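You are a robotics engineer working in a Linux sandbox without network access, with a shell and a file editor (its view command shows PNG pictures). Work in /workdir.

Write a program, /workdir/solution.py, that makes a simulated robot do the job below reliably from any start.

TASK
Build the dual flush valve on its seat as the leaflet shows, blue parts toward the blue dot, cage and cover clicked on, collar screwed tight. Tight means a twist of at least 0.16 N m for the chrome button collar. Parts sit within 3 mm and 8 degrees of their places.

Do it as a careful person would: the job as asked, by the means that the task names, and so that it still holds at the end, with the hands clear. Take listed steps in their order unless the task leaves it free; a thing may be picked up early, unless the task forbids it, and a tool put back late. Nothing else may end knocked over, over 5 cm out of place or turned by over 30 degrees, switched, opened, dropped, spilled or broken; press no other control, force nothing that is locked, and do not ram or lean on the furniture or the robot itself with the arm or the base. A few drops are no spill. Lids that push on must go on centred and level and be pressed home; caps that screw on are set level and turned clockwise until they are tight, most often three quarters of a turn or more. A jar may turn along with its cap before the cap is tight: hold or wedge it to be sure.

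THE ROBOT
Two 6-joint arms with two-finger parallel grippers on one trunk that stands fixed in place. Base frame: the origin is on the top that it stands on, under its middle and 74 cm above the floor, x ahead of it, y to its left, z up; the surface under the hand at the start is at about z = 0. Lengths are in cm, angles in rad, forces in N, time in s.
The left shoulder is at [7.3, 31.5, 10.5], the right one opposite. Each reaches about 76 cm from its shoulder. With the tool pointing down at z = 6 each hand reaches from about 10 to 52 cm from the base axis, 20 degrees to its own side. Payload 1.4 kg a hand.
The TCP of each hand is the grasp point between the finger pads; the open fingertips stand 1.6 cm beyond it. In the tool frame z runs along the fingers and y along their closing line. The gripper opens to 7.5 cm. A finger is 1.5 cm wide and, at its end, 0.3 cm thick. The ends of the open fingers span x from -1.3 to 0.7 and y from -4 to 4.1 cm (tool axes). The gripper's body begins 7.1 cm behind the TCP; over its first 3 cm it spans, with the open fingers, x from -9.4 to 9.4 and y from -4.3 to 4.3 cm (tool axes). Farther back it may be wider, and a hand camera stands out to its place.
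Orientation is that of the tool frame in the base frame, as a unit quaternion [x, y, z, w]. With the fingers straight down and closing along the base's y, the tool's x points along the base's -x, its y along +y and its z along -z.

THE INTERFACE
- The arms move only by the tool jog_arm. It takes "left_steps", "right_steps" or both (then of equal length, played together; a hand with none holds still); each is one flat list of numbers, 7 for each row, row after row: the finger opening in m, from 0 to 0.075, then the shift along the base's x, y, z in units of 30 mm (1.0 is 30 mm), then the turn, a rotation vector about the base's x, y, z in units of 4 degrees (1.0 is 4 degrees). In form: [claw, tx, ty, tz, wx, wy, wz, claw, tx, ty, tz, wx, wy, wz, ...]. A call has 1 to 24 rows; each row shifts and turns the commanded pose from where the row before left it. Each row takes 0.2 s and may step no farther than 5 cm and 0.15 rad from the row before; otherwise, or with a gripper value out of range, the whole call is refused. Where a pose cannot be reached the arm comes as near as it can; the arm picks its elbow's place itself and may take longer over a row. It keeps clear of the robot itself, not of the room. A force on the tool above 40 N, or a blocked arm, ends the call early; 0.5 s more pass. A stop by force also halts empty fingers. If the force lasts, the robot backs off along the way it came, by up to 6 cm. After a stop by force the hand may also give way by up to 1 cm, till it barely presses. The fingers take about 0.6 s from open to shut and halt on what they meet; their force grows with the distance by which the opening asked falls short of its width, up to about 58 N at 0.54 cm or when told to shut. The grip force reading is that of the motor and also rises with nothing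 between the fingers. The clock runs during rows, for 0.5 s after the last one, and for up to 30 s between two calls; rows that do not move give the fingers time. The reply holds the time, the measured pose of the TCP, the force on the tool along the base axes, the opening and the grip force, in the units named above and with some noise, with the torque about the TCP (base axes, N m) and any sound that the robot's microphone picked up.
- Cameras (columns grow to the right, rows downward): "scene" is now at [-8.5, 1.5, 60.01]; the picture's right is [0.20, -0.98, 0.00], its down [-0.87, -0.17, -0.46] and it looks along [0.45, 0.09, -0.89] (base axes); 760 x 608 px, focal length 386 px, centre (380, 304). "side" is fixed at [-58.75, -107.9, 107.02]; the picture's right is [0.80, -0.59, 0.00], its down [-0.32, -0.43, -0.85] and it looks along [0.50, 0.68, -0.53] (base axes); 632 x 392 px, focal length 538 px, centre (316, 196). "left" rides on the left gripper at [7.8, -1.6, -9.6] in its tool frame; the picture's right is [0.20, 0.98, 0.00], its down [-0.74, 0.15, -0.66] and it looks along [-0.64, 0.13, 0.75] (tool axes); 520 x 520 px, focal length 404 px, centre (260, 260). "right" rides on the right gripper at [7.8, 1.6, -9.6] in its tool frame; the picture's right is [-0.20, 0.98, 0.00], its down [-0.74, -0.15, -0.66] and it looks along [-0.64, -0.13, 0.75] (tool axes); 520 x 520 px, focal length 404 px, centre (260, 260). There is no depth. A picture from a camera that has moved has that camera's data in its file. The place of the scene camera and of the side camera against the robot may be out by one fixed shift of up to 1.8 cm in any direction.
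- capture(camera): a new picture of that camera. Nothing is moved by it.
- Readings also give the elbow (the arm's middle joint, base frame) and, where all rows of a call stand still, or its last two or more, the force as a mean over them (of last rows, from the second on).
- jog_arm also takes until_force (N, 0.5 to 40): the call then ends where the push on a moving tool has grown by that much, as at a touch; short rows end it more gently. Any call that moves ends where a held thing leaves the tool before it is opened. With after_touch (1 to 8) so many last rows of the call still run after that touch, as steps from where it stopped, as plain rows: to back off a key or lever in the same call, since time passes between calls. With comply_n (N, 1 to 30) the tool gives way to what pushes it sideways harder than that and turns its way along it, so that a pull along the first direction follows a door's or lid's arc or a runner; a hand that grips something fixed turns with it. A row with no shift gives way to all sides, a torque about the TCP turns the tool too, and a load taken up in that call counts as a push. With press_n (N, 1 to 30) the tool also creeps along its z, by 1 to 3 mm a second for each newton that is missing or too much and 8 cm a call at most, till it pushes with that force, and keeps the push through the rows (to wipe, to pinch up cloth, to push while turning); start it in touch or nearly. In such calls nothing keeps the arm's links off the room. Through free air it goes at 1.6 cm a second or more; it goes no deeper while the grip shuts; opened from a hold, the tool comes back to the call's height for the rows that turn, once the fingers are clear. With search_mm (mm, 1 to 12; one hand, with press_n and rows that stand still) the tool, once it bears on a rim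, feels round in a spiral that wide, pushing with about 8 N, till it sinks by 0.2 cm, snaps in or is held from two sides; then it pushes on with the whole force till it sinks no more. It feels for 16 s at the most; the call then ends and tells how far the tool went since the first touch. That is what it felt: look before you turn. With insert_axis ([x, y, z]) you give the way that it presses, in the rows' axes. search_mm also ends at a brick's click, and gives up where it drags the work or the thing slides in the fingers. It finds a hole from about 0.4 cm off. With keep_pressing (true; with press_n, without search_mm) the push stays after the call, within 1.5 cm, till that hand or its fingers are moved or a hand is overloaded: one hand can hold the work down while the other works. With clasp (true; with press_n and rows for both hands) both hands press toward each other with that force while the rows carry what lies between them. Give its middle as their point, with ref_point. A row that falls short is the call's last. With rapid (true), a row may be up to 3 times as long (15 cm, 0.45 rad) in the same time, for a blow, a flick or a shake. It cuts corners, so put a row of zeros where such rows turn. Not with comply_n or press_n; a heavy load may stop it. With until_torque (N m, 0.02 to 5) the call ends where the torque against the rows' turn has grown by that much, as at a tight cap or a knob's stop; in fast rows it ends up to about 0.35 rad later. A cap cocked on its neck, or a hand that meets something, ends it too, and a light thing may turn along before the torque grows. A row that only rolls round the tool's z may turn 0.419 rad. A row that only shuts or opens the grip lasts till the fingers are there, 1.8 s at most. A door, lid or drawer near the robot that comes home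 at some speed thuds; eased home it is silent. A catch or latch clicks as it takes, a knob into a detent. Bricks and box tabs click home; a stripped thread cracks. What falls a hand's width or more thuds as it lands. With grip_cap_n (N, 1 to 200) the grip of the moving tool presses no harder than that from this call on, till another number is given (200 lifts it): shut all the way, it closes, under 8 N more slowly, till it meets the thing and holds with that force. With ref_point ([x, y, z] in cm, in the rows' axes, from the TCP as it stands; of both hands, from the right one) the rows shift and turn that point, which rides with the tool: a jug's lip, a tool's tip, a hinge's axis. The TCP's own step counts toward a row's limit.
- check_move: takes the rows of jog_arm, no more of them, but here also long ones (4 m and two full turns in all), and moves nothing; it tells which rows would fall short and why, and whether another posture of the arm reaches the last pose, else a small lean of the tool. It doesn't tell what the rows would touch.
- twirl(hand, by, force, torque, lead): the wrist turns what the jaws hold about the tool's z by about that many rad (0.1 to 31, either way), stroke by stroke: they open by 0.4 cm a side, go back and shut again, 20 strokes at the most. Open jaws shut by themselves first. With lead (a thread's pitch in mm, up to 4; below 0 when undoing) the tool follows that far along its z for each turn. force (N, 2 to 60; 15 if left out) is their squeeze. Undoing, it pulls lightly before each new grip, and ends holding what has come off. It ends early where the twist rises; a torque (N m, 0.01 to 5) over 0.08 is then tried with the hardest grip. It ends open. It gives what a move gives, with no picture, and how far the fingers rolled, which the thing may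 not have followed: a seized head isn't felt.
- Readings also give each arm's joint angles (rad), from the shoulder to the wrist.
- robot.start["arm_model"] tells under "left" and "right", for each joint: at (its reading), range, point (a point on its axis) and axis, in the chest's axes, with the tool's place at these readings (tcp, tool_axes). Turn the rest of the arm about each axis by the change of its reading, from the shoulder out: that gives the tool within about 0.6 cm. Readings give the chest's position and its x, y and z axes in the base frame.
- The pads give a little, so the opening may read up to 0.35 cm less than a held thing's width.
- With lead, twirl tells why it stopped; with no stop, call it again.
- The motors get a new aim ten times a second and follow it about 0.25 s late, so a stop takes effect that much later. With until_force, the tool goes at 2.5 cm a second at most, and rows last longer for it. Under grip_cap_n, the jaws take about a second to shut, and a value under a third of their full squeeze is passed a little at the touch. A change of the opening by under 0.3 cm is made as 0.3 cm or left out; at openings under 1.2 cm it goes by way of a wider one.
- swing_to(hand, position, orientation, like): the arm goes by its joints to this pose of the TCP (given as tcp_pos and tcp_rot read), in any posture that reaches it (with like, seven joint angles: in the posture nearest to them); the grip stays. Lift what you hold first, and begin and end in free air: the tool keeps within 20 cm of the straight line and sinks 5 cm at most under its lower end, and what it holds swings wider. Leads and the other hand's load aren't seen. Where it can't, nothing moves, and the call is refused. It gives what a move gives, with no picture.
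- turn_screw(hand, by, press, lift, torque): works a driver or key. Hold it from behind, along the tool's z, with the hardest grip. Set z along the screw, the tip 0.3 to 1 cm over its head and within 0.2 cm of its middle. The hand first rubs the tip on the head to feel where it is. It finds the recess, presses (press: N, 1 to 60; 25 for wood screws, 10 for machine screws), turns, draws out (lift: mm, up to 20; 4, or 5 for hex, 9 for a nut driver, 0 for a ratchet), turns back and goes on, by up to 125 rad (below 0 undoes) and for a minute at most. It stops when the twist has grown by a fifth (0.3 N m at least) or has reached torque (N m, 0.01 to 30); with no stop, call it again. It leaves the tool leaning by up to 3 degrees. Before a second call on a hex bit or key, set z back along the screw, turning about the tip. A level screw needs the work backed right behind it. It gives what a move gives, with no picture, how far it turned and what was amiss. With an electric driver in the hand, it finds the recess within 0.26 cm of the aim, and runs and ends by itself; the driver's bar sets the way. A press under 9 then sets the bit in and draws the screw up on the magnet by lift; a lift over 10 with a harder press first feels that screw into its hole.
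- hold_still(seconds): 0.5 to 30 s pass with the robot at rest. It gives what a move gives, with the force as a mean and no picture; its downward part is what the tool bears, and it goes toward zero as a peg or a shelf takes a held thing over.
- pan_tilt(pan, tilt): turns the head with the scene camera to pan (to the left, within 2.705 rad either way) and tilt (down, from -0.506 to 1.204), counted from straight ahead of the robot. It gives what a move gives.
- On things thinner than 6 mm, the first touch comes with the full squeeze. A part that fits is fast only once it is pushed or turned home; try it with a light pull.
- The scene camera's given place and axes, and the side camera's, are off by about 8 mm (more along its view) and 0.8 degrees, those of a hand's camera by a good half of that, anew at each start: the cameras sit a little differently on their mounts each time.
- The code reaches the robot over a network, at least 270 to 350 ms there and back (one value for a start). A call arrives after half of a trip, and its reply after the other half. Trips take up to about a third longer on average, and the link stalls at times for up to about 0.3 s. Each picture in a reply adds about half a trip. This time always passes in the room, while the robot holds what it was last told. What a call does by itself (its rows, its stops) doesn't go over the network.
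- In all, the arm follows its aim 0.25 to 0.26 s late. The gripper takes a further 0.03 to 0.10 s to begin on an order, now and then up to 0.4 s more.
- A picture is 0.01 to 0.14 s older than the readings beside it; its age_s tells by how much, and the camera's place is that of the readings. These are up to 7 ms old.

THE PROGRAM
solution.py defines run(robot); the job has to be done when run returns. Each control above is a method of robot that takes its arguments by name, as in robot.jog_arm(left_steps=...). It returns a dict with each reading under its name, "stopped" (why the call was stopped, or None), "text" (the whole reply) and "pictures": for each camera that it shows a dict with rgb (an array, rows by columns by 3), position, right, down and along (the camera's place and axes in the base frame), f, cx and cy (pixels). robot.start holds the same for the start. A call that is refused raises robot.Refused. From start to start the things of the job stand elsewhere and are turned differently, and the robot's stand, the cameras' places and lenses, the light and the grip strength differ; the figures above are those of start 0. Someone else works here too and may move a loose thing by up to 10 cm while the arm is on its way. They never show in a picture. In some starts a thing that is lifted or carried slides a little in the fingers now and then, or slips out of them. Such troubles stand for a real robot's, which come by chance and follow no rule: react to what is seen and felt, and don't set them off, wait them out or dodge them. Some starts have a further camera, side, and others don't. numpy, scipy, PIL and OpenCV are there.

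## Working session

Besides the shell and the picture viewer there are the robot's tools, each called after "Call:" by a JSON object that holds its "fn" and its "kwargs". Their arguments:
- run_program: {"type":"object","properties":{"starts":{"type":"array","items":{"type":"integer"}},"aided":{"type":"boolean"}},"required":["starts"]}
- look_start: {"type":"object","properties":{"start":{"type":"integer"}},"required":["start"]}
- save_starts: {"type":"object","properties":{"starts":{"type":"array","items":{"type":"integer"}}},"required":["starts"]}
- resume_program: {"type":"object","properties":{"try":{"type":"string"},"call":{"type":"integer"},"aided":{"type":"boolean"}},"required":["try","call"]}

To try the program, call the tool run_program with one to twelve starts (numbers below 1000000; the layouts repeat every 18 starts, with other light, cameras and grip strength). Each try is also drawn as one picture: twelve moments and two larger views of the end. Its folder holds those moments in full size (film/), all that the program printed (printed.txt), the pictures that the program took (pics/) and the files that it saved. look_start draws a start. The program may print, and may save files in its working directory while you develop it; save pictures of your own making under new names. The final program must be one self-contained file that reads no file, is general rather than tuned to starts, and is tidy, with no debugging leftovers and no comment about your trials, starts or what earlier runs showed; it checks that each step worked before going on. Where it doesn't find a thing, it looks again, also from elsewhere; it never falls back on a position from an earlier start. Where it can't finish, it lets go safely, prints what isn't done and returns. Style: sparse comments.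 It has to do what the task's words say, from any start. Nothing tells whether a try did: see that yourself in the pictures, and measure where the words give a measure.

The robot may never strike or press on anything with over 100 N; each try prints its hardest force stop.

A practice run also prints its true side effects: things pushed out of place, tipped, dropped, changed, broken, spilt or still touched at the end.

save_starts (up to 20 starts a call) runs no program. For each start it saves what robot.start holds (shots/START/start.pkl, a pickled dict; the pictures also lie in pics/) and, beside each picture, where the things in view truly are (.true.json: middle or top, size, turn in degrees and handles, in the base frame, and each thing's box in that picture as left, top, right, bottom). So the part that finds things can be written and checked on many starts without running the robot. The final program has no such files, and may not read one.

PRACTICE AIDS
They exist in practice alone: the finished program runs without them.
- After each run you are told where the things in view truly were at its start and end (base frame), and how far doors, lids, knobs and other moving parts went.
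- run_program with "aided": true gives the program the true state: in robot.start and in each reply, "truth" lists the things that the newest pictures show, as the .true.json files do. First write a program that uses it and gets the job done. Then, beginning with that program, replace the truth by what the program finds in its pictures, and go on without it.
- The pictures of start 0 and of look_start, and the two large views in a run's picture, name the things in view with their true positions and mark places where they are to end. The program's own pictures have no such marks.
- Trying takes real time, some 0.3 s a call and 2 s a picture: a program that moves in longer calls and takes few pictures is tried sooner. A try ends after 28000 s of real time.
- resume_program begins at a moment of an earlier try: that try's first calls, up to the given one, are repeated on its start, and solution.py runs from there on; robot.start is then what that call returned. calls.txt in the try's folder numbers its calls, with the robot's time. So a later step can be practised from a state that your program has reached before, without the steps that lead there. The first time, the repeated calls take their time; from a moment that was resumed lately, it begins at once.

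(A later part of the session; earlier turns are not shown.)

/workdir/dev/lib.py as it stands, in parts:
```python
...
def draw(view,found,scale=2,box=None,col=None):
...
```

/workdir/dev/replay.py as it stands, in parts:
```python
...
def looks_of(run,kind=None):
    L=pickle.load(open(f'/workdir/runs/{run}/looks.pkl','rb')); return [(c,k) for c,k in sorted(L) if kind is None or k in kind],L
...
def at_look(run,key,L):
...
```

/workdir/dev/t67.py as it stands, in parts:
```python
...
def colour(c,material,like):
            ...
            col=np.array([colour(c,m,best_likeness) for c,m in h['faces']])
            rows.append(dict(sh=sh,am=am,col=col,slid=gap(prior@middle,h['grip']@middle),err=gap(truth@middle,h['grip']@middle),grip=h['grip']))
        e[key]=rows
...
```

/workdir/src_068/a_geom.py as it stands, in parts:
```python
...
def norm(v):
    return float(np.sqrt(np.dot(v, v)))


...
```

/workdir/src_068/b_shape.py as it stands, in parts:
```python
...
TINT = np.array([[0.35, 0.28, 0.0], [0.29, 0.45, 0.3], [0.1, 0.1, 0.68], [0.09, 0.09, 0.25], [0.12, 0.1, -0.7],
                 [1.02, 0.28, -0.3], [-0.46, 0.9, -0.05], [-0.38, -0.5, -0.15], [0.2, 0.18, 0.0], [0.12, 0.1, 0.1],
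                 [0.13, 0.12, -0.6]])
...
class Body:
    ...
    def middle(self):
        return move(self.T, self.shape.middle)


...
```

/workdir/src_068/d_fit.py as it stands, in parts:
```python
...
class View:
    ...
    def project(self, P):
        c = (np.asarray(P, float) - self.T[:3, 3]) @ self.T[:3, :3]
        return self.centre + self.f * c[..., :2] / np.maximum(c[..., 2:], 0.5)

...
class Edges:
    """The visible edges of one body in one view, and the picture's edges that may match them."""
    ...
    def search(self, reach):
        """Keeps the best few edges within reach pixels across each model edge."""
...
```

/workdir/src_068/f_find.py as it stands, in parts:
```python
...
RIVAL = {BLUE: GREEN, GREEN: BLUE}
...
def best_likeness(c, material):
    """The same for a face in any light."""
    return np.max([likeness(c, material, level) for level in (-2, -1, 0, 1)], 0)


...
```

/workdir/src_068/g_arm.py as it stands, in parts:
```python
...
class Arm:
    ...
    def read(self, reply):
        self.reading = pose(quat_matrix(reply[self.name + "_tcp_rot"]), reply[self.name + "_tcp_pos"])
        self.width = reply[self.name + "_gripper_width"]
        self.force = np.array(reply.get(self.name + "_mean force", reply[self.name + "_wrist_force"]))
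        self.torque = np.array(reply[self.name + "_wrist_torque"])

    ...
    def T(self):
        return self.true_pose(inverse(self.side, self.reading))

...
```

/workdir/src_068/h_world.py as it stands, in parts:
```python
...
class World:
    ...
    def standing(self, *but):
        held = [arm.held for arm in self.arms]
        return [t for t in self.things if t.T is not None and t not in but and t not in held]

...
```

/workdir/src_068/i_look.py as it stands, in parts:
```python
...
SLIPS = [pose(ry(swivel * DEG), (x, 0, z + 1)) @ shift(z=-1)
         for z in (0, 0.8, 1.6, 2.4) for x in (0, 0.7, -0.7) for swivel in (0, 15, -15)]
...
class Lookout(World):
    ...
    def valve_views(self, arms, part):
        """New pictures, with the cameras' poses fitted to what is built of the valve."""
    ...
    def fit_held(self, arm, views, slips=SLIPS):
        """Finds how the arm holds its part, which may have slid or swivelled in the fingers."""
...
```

```bash
cd /workdir; cat > dev/t68.py <<'E'
import pickle,numpy as np
from numpy.linalg import norm
DEG=np.pi/180
D=pickle.load(open('/tmp/sdsmall.pkl','rb'))
def spread(length, angle): return np.r_[np.broadcast_to(length, 3), np.broadcast_to(angle, 3) * DEG]
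def cur(h):
    score=0.9*(h['col']*np.sqrt(h['sh']))@h['am']/(h['am'].sum()+1e-6)
    slid=h['slid']
    s=min(norm(slid/spread(0.6,10)),2)*(1 if len(h['sh'])>1 else 1.3)+5*max(-slid[2]-0.45,0)
    return score-(0.03+0.06*score)*s
def ev(rule,show=False):
    bad={'a':[], 'b':[]}; n={'a':0,'b':0}
    for e in D:
        for key in 'ab':
            rows=e[key]
            if rows is None: continue
            sc=np.array([rule(h) for h in rows])
            k=0 if sc[0]>0.62 else sc.argmax()
            err=rows[k]['err']; n[key]+=1
            if norm(err[:3])>0.25 or norm(err[3:])>6*DEG:
                bad[key].append(e)
                if show:
                    h=rows[k]; t=e['a'][0]
                    print(key,e['run'],e['call'],e['name'],e['k'],'pick',k,np.round(err[:3],2),np.round(err[3:]/DEG),'sh',h['sh'].round(2),'col',h['col'].round(2),'am',h['am'].round(),'| true sh',t['sh'].round(2),'col',t['col'].round(2),'am',t['am'].round(), 'bestErr',round(min(norm(r['err'][:3]) for r in rows),2))
    return {k:(len(bad[k]),n[k]) for k in bad}
if __name__=='__main__':
    print(ev(cur,True))
E
python3 dev/t68.py
```

```text
b 068_start121 61 washer 1 pick 26 [-0.02  0.01  0.02] [ 1. -1.  8.] sh [0.66 0.55] col [0.91 0.76] am [148.  51.] | true sh [0.56 0.6 ] col [0.91 0.76] am [151.  50.] bestErr 0.0
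b 068_start121 525 green button 1 pick 7 [-2.08  0.04 -1.48] [ 0. 15.  2.] sh [0.57 0.09] col [0.83 0.93] am [18. 16.] | true sh [0.36 0.6 ] col [0.55 0.69] am [62. 41.] bestErr 0.0
a 068_start113 343 green push rod 1 pick 6 [-0.27  0.06  0.4 ] [ 0.  4. -0.] sh [0.79 0.  ] col [0.93 0.35] am [39. 18.] | true sh [0.8  0.69] col [0.92 0.62] am [59. 17.] bestErr 0.0
a 067_start107 194 blue float 1 pick 26 [ 0.33 -0.05  1.53] [-1. -4.  0.] sh [0.63 0.58] col [0.85 0.81] am [117.  48.] | true sh [0.08 0.14] col [0.65 0.59] am [110.  42.] bestErr 0.0
b 067_start107 194 blue float 1 pick 35 [ 0.33 -0.05  1.53] [-1. -4.  0.] sh [0.63 0.59] col [0.85 0.81] am [117.  48.] | true sh [0.08 0.14] col [0.65 0.59] am [110.  42.] bestErr 0.11
b 067_start105 55 washer 1 pick 17 [-0.02 -0.01  0.02] [ 0. -1.  7.] sh [0.69 0.53] col [0.96 0.76] am [151.  46.] | true sh [0.61 0.55] col [0.96 0.77] am [152.  46.] bestErr 0.0
b 067_start103 446 blue button 1 pick 7 [-1.82 -0.06 -2.03] [ 1. 20.  1.] sh [0.67 0.19] col [0.96 0.86] am [30. 13.] | true sh [0.45 0.61] col [0.51 0.62] am [65. 35.] bestErr 0.0
b 060_start5085 497 blue button 1 pick 28 [-0.33 -0.03 -0.02] [-1. 23. -1.] sh [0.34 0.33] col [0.81 0.43] am [75. 23.] | true sh [0.64 0.46] col [0.46 0.72] am [110.  18.] bestErr 0.0
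a 060_start5085 570 green button 1 pick 25 [ 0.27 -0.01  0.27] [ 1. 14. -0.] sh [0.42 0.16] col [0.95 0.97] am [23. 35.] | true sh [0.36 0.13] col [0.53 0.65] am [47. 43.] bestErr 0.0
b 060_start5085 570 green button 1 pick 15 [-2.76 -0.22 -0.95] [1. 2. 0.] sh [0.55 0.11] col [0.92 0.71] am [18. 20.] | true sh [0.36 0.13] col [0.53 0.65] am [47. 43.] bestErr 0.03
a 060_start5085 573 green button 2 pick 25 [0.26 0.03 0.71] [ 2. 20. -0.] sh [0.31 0.23] col [0.86 0.94] am [34. 22.] | true sh [0.25 0.27] col [0.52 0.57] am [43. 30.] bestErr 0.0
b 068_start120 457 blue button 1 pick 7 [-2.13 -0.03 -1.75] [-1. 19.  1.] sh [0.68 0.07] col [0.95 0.75] am [25. 16.] | true sh [0.4  0.56] col [0.47 0.62] am [68. 40.] bestErr 0.0
b 068_start120 492 green button 1 pick 16 [-1.66 -0.32 -0.74] [ 0. 17.  1.] sh [0.53 0.16] col [0.84 0.47] am [24. 15.] | true sh [0.43 0.33] col [0.55 0.61] am [49. 19.] bestErr 0.0
b 068_start118 428 blue button 1 pick 7 [-2.05 -0.05 -2.03] [ 0. 18. -1.] sh [0.72 0.03] col [0.83 0.97] am [21.  4.] | true sh [0.53 0.66] col [0.75 0.72] am [71. 39.] bestErr 0.0
b 068_start114 59 washer 1 pick 29 [ 0.01  0.01 -0.  ] [-0. -1.  6.] sh [0.74 0.63] col [0.96 0.78] am [166.  47.] | true sh [0.69 0.57] col [0.96 0.77] am [164.  48.] bestErr 0.0
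a 068_start112 271 blue push rod 1 pick 9 [-0.34  0.08  0.59] [-0.  1. -0.] sh [0.58 0.  ] col [0.77 0.15] am [37. 17.] | true sh [0.6  0.59] col [0.69 0.55] am [56. 14.] bestErr 0.0
b 068_start110 481 blue button 1 pick 16 [-2.11  0.21 -0.59] [-1. 13. -1.] sh [0.52 0.16] col [0.85 0.65] am [22. 14.] | true sh [0.37 0.57] col [0.46 0.58] am [56. 26.] bestErr 0.0
a 068_start110 488 blue button 2 pick 7 [-1.38  0.25 -0.68] [-2.  6.  2.] sh [0.29 0.19] col [0.71 0.52] am [47. 13.] | true sh [0.33 0.26] col [0.44 0.44] am [30. 24.] bestErr 0.0
b 067_start102 512 green button 1 pick 7 [-1.06 -0.33 -0.89] [-0. 24.  2.] sh [0.43 0.1 ] col [0.81 0.51] am [21. 13.] | true sh [0.39 0.45] col [0.58 0.58] am [52. 23.] bestErr 0.0
b 067_start100 451 blue button 1 pick 7 [-1.81 -0.01 -1.14] [ 0. 17.  1.] sh [0.58 0.19] col [0.76 0.8 ] am [26. 10.] | true sh [0.39 0.58] col [0.46 0.62] am [74. 28.] bestErr 0.0
b 067_start100 482 green button 1 pick 1 [-1.08  0.13 -1.13] [-1. 17. -1.] sh [0.54 0.19] col [0.79 0.76] am [29. 18.] | true sh [0.32 0.64] col [0.58 0.58] am [67. 29.] bestErr 0.0
{'a': (6, 229), 'b': (15, 172)}
```

```bash
cd /workdir; grep -n "TINT" src/b_shape.py src/c_parts.py src/a_geom.py | head; grep -n "def button_shape" -A22 src/c_parts.py; cat > dev/t69.py <<'E'
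exec(open('/workdir/dev/replay.py').read())
D=pickle.load(open('/tmp/sd0.pkl','rb'))+pickle.load(open('/tmp/sd1.pkl','rb'))
print(TINT)
for name in ('blue button','green button'):
  n=0
  for d in D:
    if d['name']==name and d['k']==1:
        n+=1
        if n>14: break
        s=f"{d['run']} "
        for c,m in d['a'][0]['faces']:
            c=c.astype(np.float32); s+=' ||'
            for k in np.unique(m):
                f=c[m==k]; s+=f" {k}:n{len(f)} {np.median(f,0).round(2)} L{best_likeness(f,k).mean():.2f}"
        print(s)
E
python3 dev/t69.py
```

```text
src/b_shape.py:5:TINT = np.array([[0.35, 0.28, 0.0], [0.29, 0.45, 0.3], [0.1, 0.1, 0.68], [0.09, 0.09, 0.25], [0.12, 0.1, -0.7],
80:def button_shape(colour):
81-    a = np.linspace(-1, 1, 13) * np.arccos(0.08 / 2.045)
82-    s = Shape().prism(WHITE, 2.045 * np.c_[np.cos(a), np.sin(a)], 1.2, 2.2).disc(colour, (1.03, 0), 0.58, 2.2)
83-    half = [(1.96, 0.56), (1.68, 1.17), (1, 1.78), (0.08, 2.04)]
84-    s.prism(WHITE, [(x, -y) for x, y in half[::-1]] + [(2.04, 0)] + half, 0, 1.2)
85-    return s.turned(GREY, [(0, -0.004), (0.4, -0.004)], (1, 0)).done(0.25)
86-
87-
88-@lru_cache(maxsize=None)
89-def jaws_shape(width):
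90-    """Both fingers, in tool axes."""
91-    levels = [(1.6, -0.3, 0.28), (1.2, -0.8, 0.38), (-1.02, -2.96, 0.76), (-3.33, -4.95, 1.71), (-5.12, -8.15, 2.45)]
92-    s = Shape()
93-    for side in (-1, 1):
94-        sections = [[(x, side * (y + width / 2), z) for x, y in ((0.72, lean), (far, lean), (far, back), (0.72, back))]
95-                    for z, far, back in levels for lean in [0.053 * (1.6 - z) - 0.04]]
96-        for a, b in zip(sections, sections[1:]):
97-            s.block(FINGER, a, b)
98-    return s.done(0.25)
99-
100-
101-class Thing(Body):
102-    """Something on the table; T is where it is believed to be, give or take doubt, or None.
[[ 0.35  0.28  0.  ]
 [ 0.29  0.45  0.3 ]
 [ 0.1   0.1   0.68]
 [ 0.09  0.09  0.25]
 [ 0.12  0.1  -0.7 ]
 [ 1.02  0.28 -0.3 ]
 [-0.46  0.9  -0.05]
 [-0.38 -0.5  -0.15]
 [ 0.2   0.18  0.  ]
 [ 0.12  0.1   0.1 ]
 [ 0.13  0.12 -0.6 ]]
068_start121  || 2:n812 [0.08 0.07 0.83] L0.90 7:n67 [-0.28 -0.48 -0.2 ] L0.80 || 2:n815 [0.13 0.14 0.55] L0.90 7:n4 [0.1  0.03 0.39] L0.02
068_start119  || 2:n820 [0.08 0.07 0.61] L0.90 7:n73 [-0.27 -0.47 -0.39] L0.74 || 2:n762 [0.15 0.14 0.16] L0.72 7:n1 [0.1  0.11 0.42] L0.02
068_start117  || 2:n948 [0.18 0.18 0.18] L0.53 7:n41 [-0.1  -0.28 -0.58] L0.33 || 2:n756 [0.1  0.11 0.53] L0.91
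068_start115  || 2:n819 [0.13 0.14 0.57] L0.89 7:n65 [ 0.03 -0.12 -0.54] L0.07 || 2:n770 [0.13 0.13 0.77] L0.93 7:n5 [ 0.12  0.11 -0.41] L0.02
068_start113  || 2:n798 [0.11 0.1  0.59] L0.96 7:n72 [-0.03 -0.22 -0.56] L0.14 || 2:n795 [0.14 0.14 0.52] L0.90 7:n3 [ 0.14  0.12 -0.32] L0.02
068_start111  || 2:n858 [0.12 0.13 0.45] L0.93 7:n61 [ 0.03 -0.13 -0.61] L0.07 || 2:n758 [0.16 0.15 0.51] L0.75 7:n18 [ 0.17  0.14 -0.64] L0.01
067_start99  || 2:n947 [0.2  0.19 0.13] L0.48 7:n41 [ 0.08 -0.09 -0.05] L0.05 || 2:n721 [0.12 0.12 0.62] L0.87
067_start109  || 2:n842 [0.1  0.11 0.48] L0.92 7:n67 [-0.04 -0.23 -0.65] L0.16 || 2:n761 [0.13 0.13 0.52] L0.92 7:n9 [ 0.13  0.09 -0.64] L0.03
067_start107  || 2:n779 [0.11 0.11 0.62] L0.97 7:n82 [-0.18 -0.39 -0.41] L0.56 || 2:n781 [0.15 0.19 0.29] L0.61 7:n1 [0.14 0.14 0.39] L0.02
067_start105  || 2:n787 [0.12 0.13 0.27] L0.78 7:n80 [ 0.06 -0.08 -0.79] L0.05 || 2:n727 [0.14 0.17 0.36] L0.80
067_start103  || 2:n829 [0.13 0.13 0.68] L0.94 7:n66 [-0.01 -0.21 -0.57] L0.13 || 2:n814 [0.12 0.13 0.77] L0.94 7:n9 [ 0.12  0.06 -0.12] L0.02
067_start101  || 2:n838 [0.11 0.1  0.44] L0.92 7:n73 [-0.07 -0.32 -0.63] L0.28 || 2:n788 [0.16 0.16 0.41] L0.73 7:n5 [0.1  0.03 0.02] L0.03
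060_start5094  || 2:n872 [0.15 0.15 0.29] L0.79 7:n52 [-0.27 -0.41 -0.62] L0.74 || 2:n745 [ 0.13  0.16 -0.03] L0.77 7:n14 [ 0.06 -0.08 -0.31] L0.06
060_start5085  || 2:n912 [0.15 0.14 0.59] L0.81 7:n46 [ 0.03 -0.1   0.18] L0.06 || 2:n756 [0.12 0.13 0.62] L0.91 7:n2 [0.1  0.11 0.42] L0.02
068_start121  || 2:n834 [0.11 0.12 0.92] L0.88 6:n57 [-0.03  0.41 -0.68] L0.19 || 2:n754 [0.15 0.14 0.17] L0.86 6:n3 [0.03 0.17 0.06] L0.05
068_start119  || 2:n782 [0.06 0.05 0.84] L0.87 6:n78 [-0.5   0.84 -0.26] L0.84 || 2:n778 [0.15 0.14 0.08] L0.81
068_start117  || 2:n799 [0.18 0.17 0.48] L0.52 6:n70 [-0.41  0.96 -0.57] L0.89 || 2:n761 [0.19 0.19 0.21] L0.51 6:n4 [0.   0.23 0.38] L0.07
068_start115  || 2:n933 [0.14 0.16 0.59] L0.82 6:n40 [-0.21  0.49  0.04] L0.39 || 2:n751 [0.14 0.13 0.62] L0.91 6:n15 [-0.06  0.35  0.44] L0.18
068_start113  || 2:n909 [0.13 0.16 0.56] L0.87 6:n52 [-0.11  0.35  0.21] L0.16 || 2:n839 [0.14 0.13 0.63] L0.94 6:n28 [-0.11  0.43  0.02] L0.31
068_start111  || 2:n794 [0.12 0.13 0.67] L0.93 6:n82 [-0.18  0.54 -0.58] L0.39 || 2:n782 [0.16 0.15 0.51] L0.79
067_start99  || 2:n787 [0.1  0.1  0.71] L0.95 6:n79 [-0.39  0.76 -0.46] L0.80 || 2:n791 [0.19 0.17 0.13] L0.55
067_start109  || 2:n784 [0.1  0.11 0.61] L0.93 6:n82 [-0.22  0.58 -0.63] L0.51 || 2:n835 [0.14 0.15 0.4 ] L0.91 6:n2 [0.1  0.09 0.18] L0.04
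067_start107  || 2:n839 [0.1  0.11 0.69] L0.98 6:n72 [-0.41  0.79 -0.32] L0.86 || 2:n782 [0.15 0.18 0.57] L0.68
067_start105  || 2:n912 [0.13 0.14 0.58] L0.88 6:n52 [-0.06  0.31  0.22] L0.12 || 2:n822 [0.13 0.15 0.59] L0.92 6:n27 [-0.01  0.32  0.2 ] L0.13
067_start103  || 2:n827 [0.12 0.14 0.83] L0.94 6:n58 [-0.11  0.46 -0.38] L0.25 || 2:n758 [0.14 0.13 0.29] L0.90 6:n2 [ 0.09  0.17 -0.21] L0.05
067_start101  || 2:n791 [0.1  0.1  0.55] L0.92 6:n78 [-0.36  0.73 -0.53] L0.77 || 2:n792 [0.17 0.17 0.41] L0.63 6:n7 [0.04 0.19 0.2 ] L0.08
060_start5094  || 2:n858 [0.08 0.06 0.94] L0.95 6:n69 [-0.51  0.84 -0.07] L0.82 || 2:n820 [0.11 0.1  0.37] L0.83
060_start5085  || 2:n916 [0.13 0.14 0.37] L0.92 6:n33 [ 0.07  0.25 -0.07] L0.07 || 2:n890 [0.11 0.12 0.46] L0.92 6:n8 [ 0.13  0.17 -0.33] L0.04
```

```bash
cd /workdir; cat dev/t64.py; python3 - <<'E'
import pickle
D=pickle.load(open('/tmp/sdsmall.pkl','rb'))
for e in D:
    if e['name']=='blue button' and e['k']==1 and e['run'].startswith('068'): print(e['run'],e['call'])
E
```

```text
exec(open('/workdir/dev/replay.py').read())
ims=[]
for run in sorted(os.path.basename(r) for r in glob.glob('/workdir/runs/068_*'))[1:9]:
    keys,L=looks_of(run,['inspect'])
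    for key in keys:
        job,a=at_look(run,key,L)
        if 'button' not in a[1].name: continue
        f=pic_of(run,key[0]); job.robot.robot.queue=[f]
        v=job.hand_view([x for x in job.arms if x.name in f][0]); job.inspect(v,a[1])
        e=Edges(v,a[1],job.standing()); e.search(2.5)
        c=v.project(a[1].middle()).astype(int)
        im=draw(v,[e],3,box=(c[0]-65,c[1]-65,c[0]+65,c[1]+65)); ims.append(cv2.resize(im,(390,390)))
ims=ims[:16]
while len(ims)%4: ims.append(0*ims[0])
cv2.imwrite('/workdir/v/a.jpg',np.vstack([np.hstack(ims[k:k+4]) for k in range(0,len(ims),4)]))
068_start121 476
068_start119 517
068_start117 454
068_start115 475
068_start113 494
068_start111 482
068_start120 457
068_start118 428
068_start116 490
068_start114 449
068_start112 479
068_start110 481
```

```bash
cd /workdir; cat > dev/t70.py <<'E'
exec(open('/workdir/dev/replay.py').read())
ims=[]
for run,call in (('068_start115',475),('068_start113',494),('068_start111',482),('068_start121',476),('068_start110',481),('068_start120',457)):
    keys,L=looks_of(run,['sight_held'])
    key=[k for k in keys if k[0]==call][0]
    job,a=at_look(run,key,L); arm=a[0]; part=arm.held
    part.T=arm.T@arm.grip
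    views=job.valve_views([arm]+a[1],part)[0]
    job.fit_held(arm,views,SLIPS[:1])
    for v in views:
        e=Edges(v,part,job.standing()+[part]); e.search(2.5)
        c=v.project(part.middle()).astype(int); r=int(3.2*v.f/norm(part.middle()-v.T[:3,3]))
        box=(c[0]-r,c[1]-r,c[0]+r,c[1]+r)
        ims.append(cv2.resize(draw(v,[],3,box=box),(260,260))); ims.append(cv2.resize(draw(v,[e],3,box=box),(260,260)))
cv2.imwrite('/workdir/v/a.jpg',np.vstack([np.hstack(ims[k:k+8]) for k in range(0,len(ims),8)]))
E
python3 dev/t70.py
```

```text
(no output)
```

View /workdir/v/a.jpg

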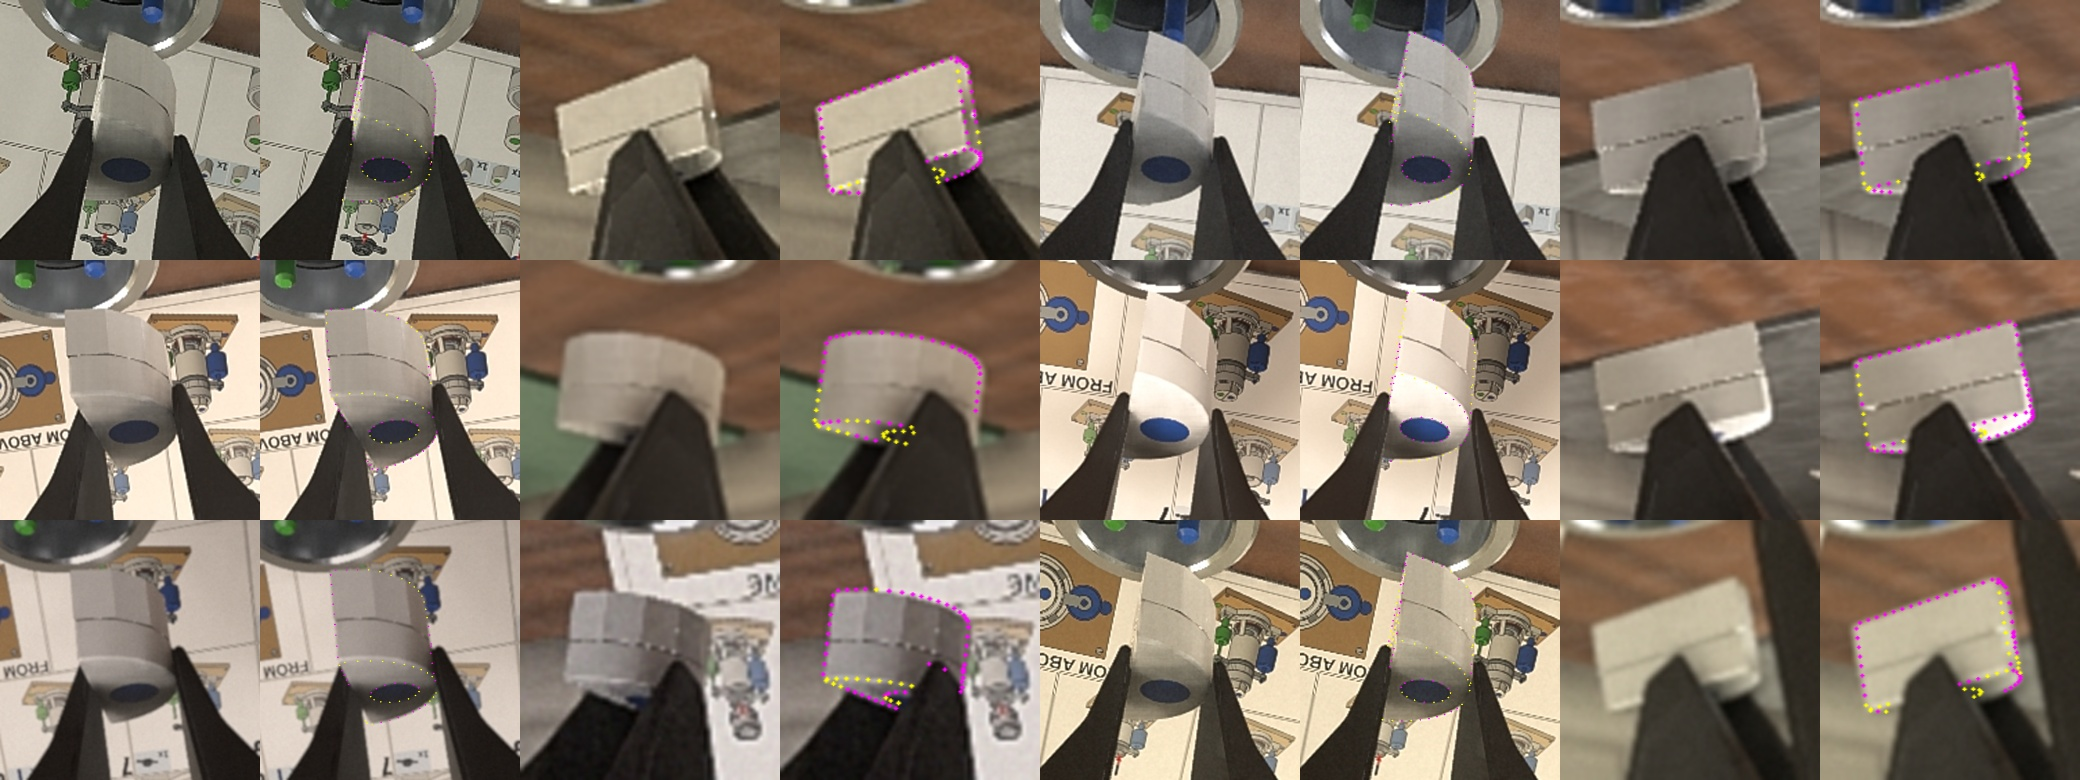

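```bash
cd /workdir; ls -la /tmp/slipdata*; tail -2 /tmp/l0 /tmp/l1; cp /tmp/slipdata0.pkl /tmp/sd0.pkl; cp /tmp/slipdata1.pkl /tmp/sd1.pkl; python3 - <<'E'
s=open('dev/t67.py').read()
s=s.replace("out=[]\n","""def faded(c,m):
    if m not in RIVAL: return best_likeness(c,m)
    g=np.array([0.12,0.11,0])
    return np.max([best_likeness(g+(c-g)*[k,k,1],m) for k in (1,1.6,2.5)],0)
out=[]
""",1).replace("rows.append(dict(sh=sh,","rows.append(dict(col2=np.array([colour(c,m,faded) for c,m in h['faces']]),px=np.array([len(c) for c,m in h['faces']]),sh=sh,")
open('dev/t67.py','w').write(s)
E
python3 dev/t67.py; cat > dev/t71.py <<'E'
exec(open('/workdir/dev/t68.py').read().replace("if __name__=='__main__':\n    print(ev(cur,True))",""))
def ev2(rule,show=False):
    bad={'a':0,'b':0}; n={'a':0,'b':0}; margins=[]
    for e in D:
        for key in 'ab':
            rows=e[key]
            if rows is None: continue
            if (e['run'],e['call']) in (('067_start107',194),('068_start110',488),('060_start5085',573),('060_start5085',570)): continue
            sc=rule(rows)
            w=np.array([1,1,0 if e['name'] in('washer','collar') or 'rod' in e['name'] else 1])
            ok=np.array([norm(r['err'][:3])<0.25 and norm(r['err'][3:]*w)<6*DEG for r in rows])
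            if not ok.any(): continue
            k=sc.argmax(); n[key]+=1
            if (~ok).any(): margins.append((sc[ok].max()-sc[~ok].max())/sc.max())
            if not ok[k]:
                bad[key]+=1
                if show:
                    h=rows[k]; t=rows[np.where(ok,sc,-9).argmax()]; err=h['err']
                    print(key,e['run'],e['call'],e['name'],e['k'],'pick',k,np.round(err[:3],2),np.round(err[3:]/DEG),'sh',h['sh'].round(2),'col',h['col'].round(2),'am',h['am'].round(),'| true sh',t['sh'].round(2),'col',t['col'].round(2),'am',t['am'].round(),'slid',t['slid'][:3].round(2))
    return bad,n,np.percentile(margins,[0,1,2,5,10,25]).round(2)
def make(col='col',pa=0.0,pe=0.5,pc=1.0,back=5,lim=0.45,sw=10):
    def rule(rows):
        am=np.array([h['am'].sum() for h in rows]); out=[]
        for h,a in zip(rows,am):
            score=0.9*(h[col]**pc*h['sh']**pe)@h['am']/(a+1e-6)
            slid=h['slid']
            s=min(norm(slid/spread(0.6,sw)),2)*(1 if len(h['sh'])>1 else 1.3)+back*max(-slid[2]-lim,0)
            out.append((score-(0.03+0.06*score)*s)*(a/am.max())**pa)
        return np.array(out)
    return rule
if __name__=='__main__':
  for col in ('col','col2'):
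    for pa in (0,0.25,0.5,1):
        print(col,pa,ev2(make(col,pa)))
E
python3 dev/t71.py
```

```text
-rw-r--r-- 1 agent agent 88634689 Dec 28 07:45 /tmp/slipdata0.pkl
-rw-r--r-- 1 agent agent 90176897 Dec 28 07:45 /tmp/slipdata1.pkl
251
Counter({'blue button': 64, 'green button': 62, 'blue float': 17, 'cover': 17, 'cage': 16, 'washer': 14, 'collar': 14, 'blue push rod': 13, 'green float': 12, 'green push rod': 11, 'lift tube': 11})
col 0 ({'a': 2, 'b': 10}, {'a': 247, 'b': 186}, array([-0.43, -0.25, -0.04,  0.04,  0.08,  0.17]))
col 0.25 ({'a': 0, 'b': 7}, {'a': 247, 'b': 186}, array([-0.3 , -0.12,  0.03,  0.07,  0.1 ,  0.18]))
col 0.5 ({'a': 0, 'b': 4}, {'a': 247, 'b': 186}, array([-0.13,  0.02,  0.04,  0.08,  0.1 ,  0.19]))
col 1 ({'a': 4, 'b': 2}, {'a': 247, 'b': 186}, array([-0.09, -0.  ,  0.03,  0.07,  0.11,  0.19]))
col2 0 ({'a': 0, 'b': 4}, {'a': 247, 'b': 186}, array([-0.23,  0.  ,  0.03,  0.06,  0.09,  0.18]))
col2 0.25 ({'a': 0, 'b': 1}, {'a': 247, 'b': 186}, array([-0.05,  0.05,  0.07,  0.09,  0.11,  0.19]))
col2 0.5 ({'a': 0, 'b': 1}, {'a': 247, 'b': 186}, array([-0.03,  0.05,  0.07,  0.1 ,  0.12,  0.19]))
col2 1 ({'a': 2, 'b': 1}, {'a': 247, 'b': 186}, array([-0.09,  0.01,  0.05,  0.07,  0.12,  0.19]))tail: option used in invalid context -- 2
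```

```bash
cd /workdir; cat > dev/t72.py <<'E'
exec(open('/workdir/dev/t71.py').read().split("if __name__=='__main__':\n  for col")[0])
print(ev2(make('col2',0.4),True))
print(ev2(make('col',0.5),True))
for col in ('col','col2'):
  for pa in (0.25,0.4,0.6):
    for pe,pc in ((0.5,1),(0.5,0.5),(0.7,0.7),(1,0.5)):
      for back in (5,2.5):
        print(col,pa,pe,pc,back,ev2(make(col,pa,pe,pc,back))[::2])
E
python3 dev/t72.py
```

```text
b 060_start5066 299 green push rod 1 pick 23 [ 0.16 -0.02  0.02] [-1. -7.  0.] sh [0.71 0.52] col [0.93 0.6 ] am [56. 19.] | true sh [0.81 0.73] col [0.9  0.65] am [45. 16.] slid [0.92 0.02 1.32]
({'a': 0, 'b': 1}, {'a': 247, 'b': 186}, array([-0.01,  0.05,  0.07,  0.09,  0.11,  0.19]))
b 067_start103 446 blue button 1 pick 7 [-1.82 -0.06 -2.03] [ 1. 20.  1.] sh [0.67 0.19] col [0.96 0.86] am [30. 13.] | true sh [0.45 0.61] col [0.52 0.66] am [65. 35.] slid [ 0.7  -0.02  2.23]
b 060_start5066 299 green push rod 1 pick 23 [ 0.16 -0.02  0.02] [-1. -7.  0.] sh [0.71 0.52] col [0.93 0.6 ] am [56. 19.] | true sh [0.81 0.73] col [0.9  0.65] am [45. 16.] slid [0.92 0.02 1.32]
b 068_start120 457 blue button 1 pick 7 [-2.13 -0.03 -1.75] [-1. 19.  1.] sh [0.68 0.07] col [0.95 0.75] am [25. 16.] | true sh [0.39 0.54] col [0.47 0.64] am [73. 42.] slid [ 0.76 -0.01  1.94]
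b 068_start110 481 blue button 1 pick 16 [-2.11  0.21 -0.59] [-1. 13. -1.] sh [0.52 0.16] col [0.85 0.65] am [22. 14.] | true sh [0.37 0.57] col [0.46 0.58] am [56. 28.] slid [ 0.69 -0.01  1.63]
({'a': 0, 'b': 4}, {'a': 247, 'b': 186}, array([-0.13,  0.02,  0.04,  0.08,  0.1 ,  0.19]))
col 0.25 0.5 1 5 ({'a': 0, 'b': 7}, array([-0.3 , -0.12,  0.03,  0.07,  0.1 ,  0.18]))
col 0.25 0.5 1 2.5 ({'a': 0, 'b': 7}, array([-0.3 , -0.12,  0.03,  0.07,  0.1 ,  0.18]))
col 0.25 0.5 0.5 5 ({'a': 0, 'b': 1}, array([-0.06,  0.03,  0.05,  0.07,  0.1 ,  0.18]))
col 0.25 0.5 0.5 2.5 ({'a': 0, 'b': 1}, array([-0.06,  0.04,  0.05,  0.07,  0.1 ,  0.18]))
col 0.25 0.7 0.7 5 ({'a': 0, 'b': 6}, array([-0.18, -0.02,  0.05,  0.08,  0.12,  0.23]))
col 0.25 0.7 0.7 2.5 ({'a': 0, 'b': 6}, array([-0.18, -0.02,  0.05,  0.08,  0.12,  0.23]))
col 0.25 1 0.5 5 ({'a': 0, 'b': 2}, array([-0.12,  0.02,  0.06,  0.09,  0.13,  0.31]))
col 0.25 1 0.5 2.5 ({'a': 0, 'b': 2}, array([-0.12,  0.02,  0.06,  0.09,  0.13,  0.31]))
col 0.4 0.5 1 5 ({'a': 0, 'b': 7}, array([-0.2 , -0.02,  0.03,  0.08,  0.1 ,  0.18]))
col 0.4 0.5 1 2.5 ({'a': 0, 'b': 7}, array([-0.2 , -0.02,  0.03,  0.08,  0.1 ,  0.18]))
col 0.4 0.5 0.5 5 ({'a': 0, 'b': 0}, array([0.  , 0.04, 0.06, 0.08, 0.11, 0.18]))
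col 0.4 0.5 0.5 2.5 ({'a': 0, 'b': 0}, array([0.  , 0.05, 0.07, 0.08, 0.11, 0.18]))
col 0.4 0.7 0.7 5 ({'a': 0, 'b': 1}, array([-0.07,  0.05,  0.07,  0.09,  0.12,  0.24]))
col 0.4 0.7 0.7 2.5 ({'a': 0, 'b': 1}, array([-0.07,  0.05,  0.07,  0.09,  0.12,  0.24]))
col 0.4 1 0.5 5 ({'a': 0, 'b': 0}, array([0.  , 0.06, 0.09, 0.1 , 0.14, 0.32]))
col 0.4 1 0.5 2.5 ({'a': 0, 'b': 0}, array([0.  , 0.06, 0.09, 0.1 , 0.14, 0.32]))
col 0.6 0.5 1 5 ({'a': 0, 'b': 2}, array([-0.05,  0.03,  0.04,  0.08,  0.11,  0.19]))
col 0.6 0.5 1 2.5 ({'a': 0, 'b': 2}, array([-0.05,  0.03,  0.05,  0.08,  0.11,  0.19]))
col 0.6 0.5 0.5 5 ({'a': 0, 'b': 1}, array([-0.04,  0.04,  0.06,  0.09,  0.12,  0.19]))
col 0.6 0.5 0.5 2.5 ({'a': 0, 'b': 1}, array([-0.04,  0.06,  0.07,  0.1 ,  0.12,  0.19]))
col 0.6 0.7 0.7 5 ({'a': 0, 'b': 1}, array([-0.  ,  0.06,  0.07,  0.11,  0.14,  0.24]))
col 0.6 0.7 0.7 2.5 ({'a': 0, 'b': 1}, array([-0.  ,  0.06,  0.07,  0.11,  0.14,  0.24]))
col 0.6 1 0.5 5 ({'a': 0, 'b': 0}, array([0.04, 0.06, 0.09, 0.12, 0.16, 0.32]))
col 0.6 1 0.5 2.5 ({'a': 0, 'b': 0}, array([0.04, 0.06, 0.09, 0.12, 0.16, 0.32]))
col2 0.25 0.5 1 5 ({'a': 0, 'b': 1}, array([-0.05,  0.05,  0.07,  0.09,  0.11,  0.19]))
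col2 0.25 0.5 1 2.5 ({'a': 0, 'b': 1}, array([-0.05,  0.06,  0.07,  0.09,  0.11,  0.19]))
col2 0.25 0.5 0.5 5 ({'a': 0, 'b': 0}, array([0.02, 0.04, 0.06, 0.08, 0.11, 0.18]))
col2 0.25 0.5 0.5 2.5 ({'a': 0, 'b': 0}, array([0.02, 0.05, 0.06, 0.09, 0.11, 0.18]))
col2 0.25 0.7 0.7 5 ({'a': 0, 'b': 0}, array([0.01, 0.06, 0.07, 0.1 , 0.13, 0.24]))
col2 0.25 0.7 0.7 2.5 ({'a': 0, 'b': 0}, array([0.01, 0.06, 0.07, 0.1 , 0.13, 0.24]))
col2 0.25 1 0.5 5 ({'a': 0, 'b': 0}, array([0.02, 0.05, 0.07, 0.1 , 0.14, 0.31]))
col2 0.25 1 0.5 2.5 ({'a': 0, 'b': 0}, array([0.02, 0.05, 0.07, 0.1 , 0.14, 0.31]))
col2 0.4 0.5 1 5 ({'a': 0, 'b': 1}, array([-0.01,  0.05,  0.07,  0.09,  0.11,  0.19]))
col2 0.4 0.5 1 2.5 ({'a': 0, 'b': 1}, array([-0.01,  0.06,  0.07,  0.09,  0.11,  0.19]))
col2 0.4 0.5 0.5 5 ({'a': 0, 'b': 0}, array([0.01, 0.05, 0.07, 0.09, 0.11, 0.19]))
col2 0.4 0.5 0.5 2.5 ({'a': 0, 'b': 0}, array([0.01, 0.06, 0.07, 0.09, 0.11, 0.19]))
col2 0.4 0.7 0.7 5 ({'a': 0, 'b': 0}, array([0.04, 0.07, 0.08, 0.1 , 0.13, 0.24]))
col2 0.4 0.7 0.7 2.5 ({'a': 0, 'b': 0}, array([0.04, 0.07, 0.08, 0.1 , 0.14, 0.24]))
col2 0.4 1 0.5 5 ({'a': 0, 'b': 0}, array([0.03, 0.07, 0.09, 0.11, 0.15, 0.32]))
col2 0.4 1 0.5 2.5 ({'a': 0, 'b': 0}, array([0.03, 0.07, 0.09, 0.11, 0.15, 0.32]))
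col2 0.6 0.5 1 5 ({'a': 0, 'b': 1}, array([-0.05,  0.04,  0.07,  0.1 ,  0.12,  0.19]))
col2 0.6 0.5 1 2.5 ({'a': 0, 'b': 1}, array([-0.05,  0.05,  0.07,  0.1 ,  0.12,  0.19]))
col2 0.6 0.5 0.5 5 ({'a': 0, 'b': 1}, array([-0.03,  0.05,  0.07,  0.1 ,  0.12,  0.19]))
col2 0.6 0.5 0.5 2.5 ({'a': 0, 'b': 1}, array([-0.03,  0.06,  0.07,  0.1 ,  0.12,  0.19]))
col2 0.6 0.7 0.7 5 ({'a': 0, 'b': 1}, array([-0.  ,  0.07,  0.09,  0.11,  0.14,  0.25]))
col2 0.6 0.7 0.7 2.5 ({'a': 0, 'b': 1}, array([-0.  ,  0.07,  0.09,  0.11,  0.15,  0.25]))
col2 0.6 1 0.5 5 ({'a': 0, 'b': 0}, array([0.04, 0.06, 0.09, 0.12, 0.17, 0.32]))
col2 0.6 1 0.5 2.5 ({'a': 0, 'b': 0}, array([0.04, 0.06, 0.09, 0.12, 0.17, 0.32]))
```

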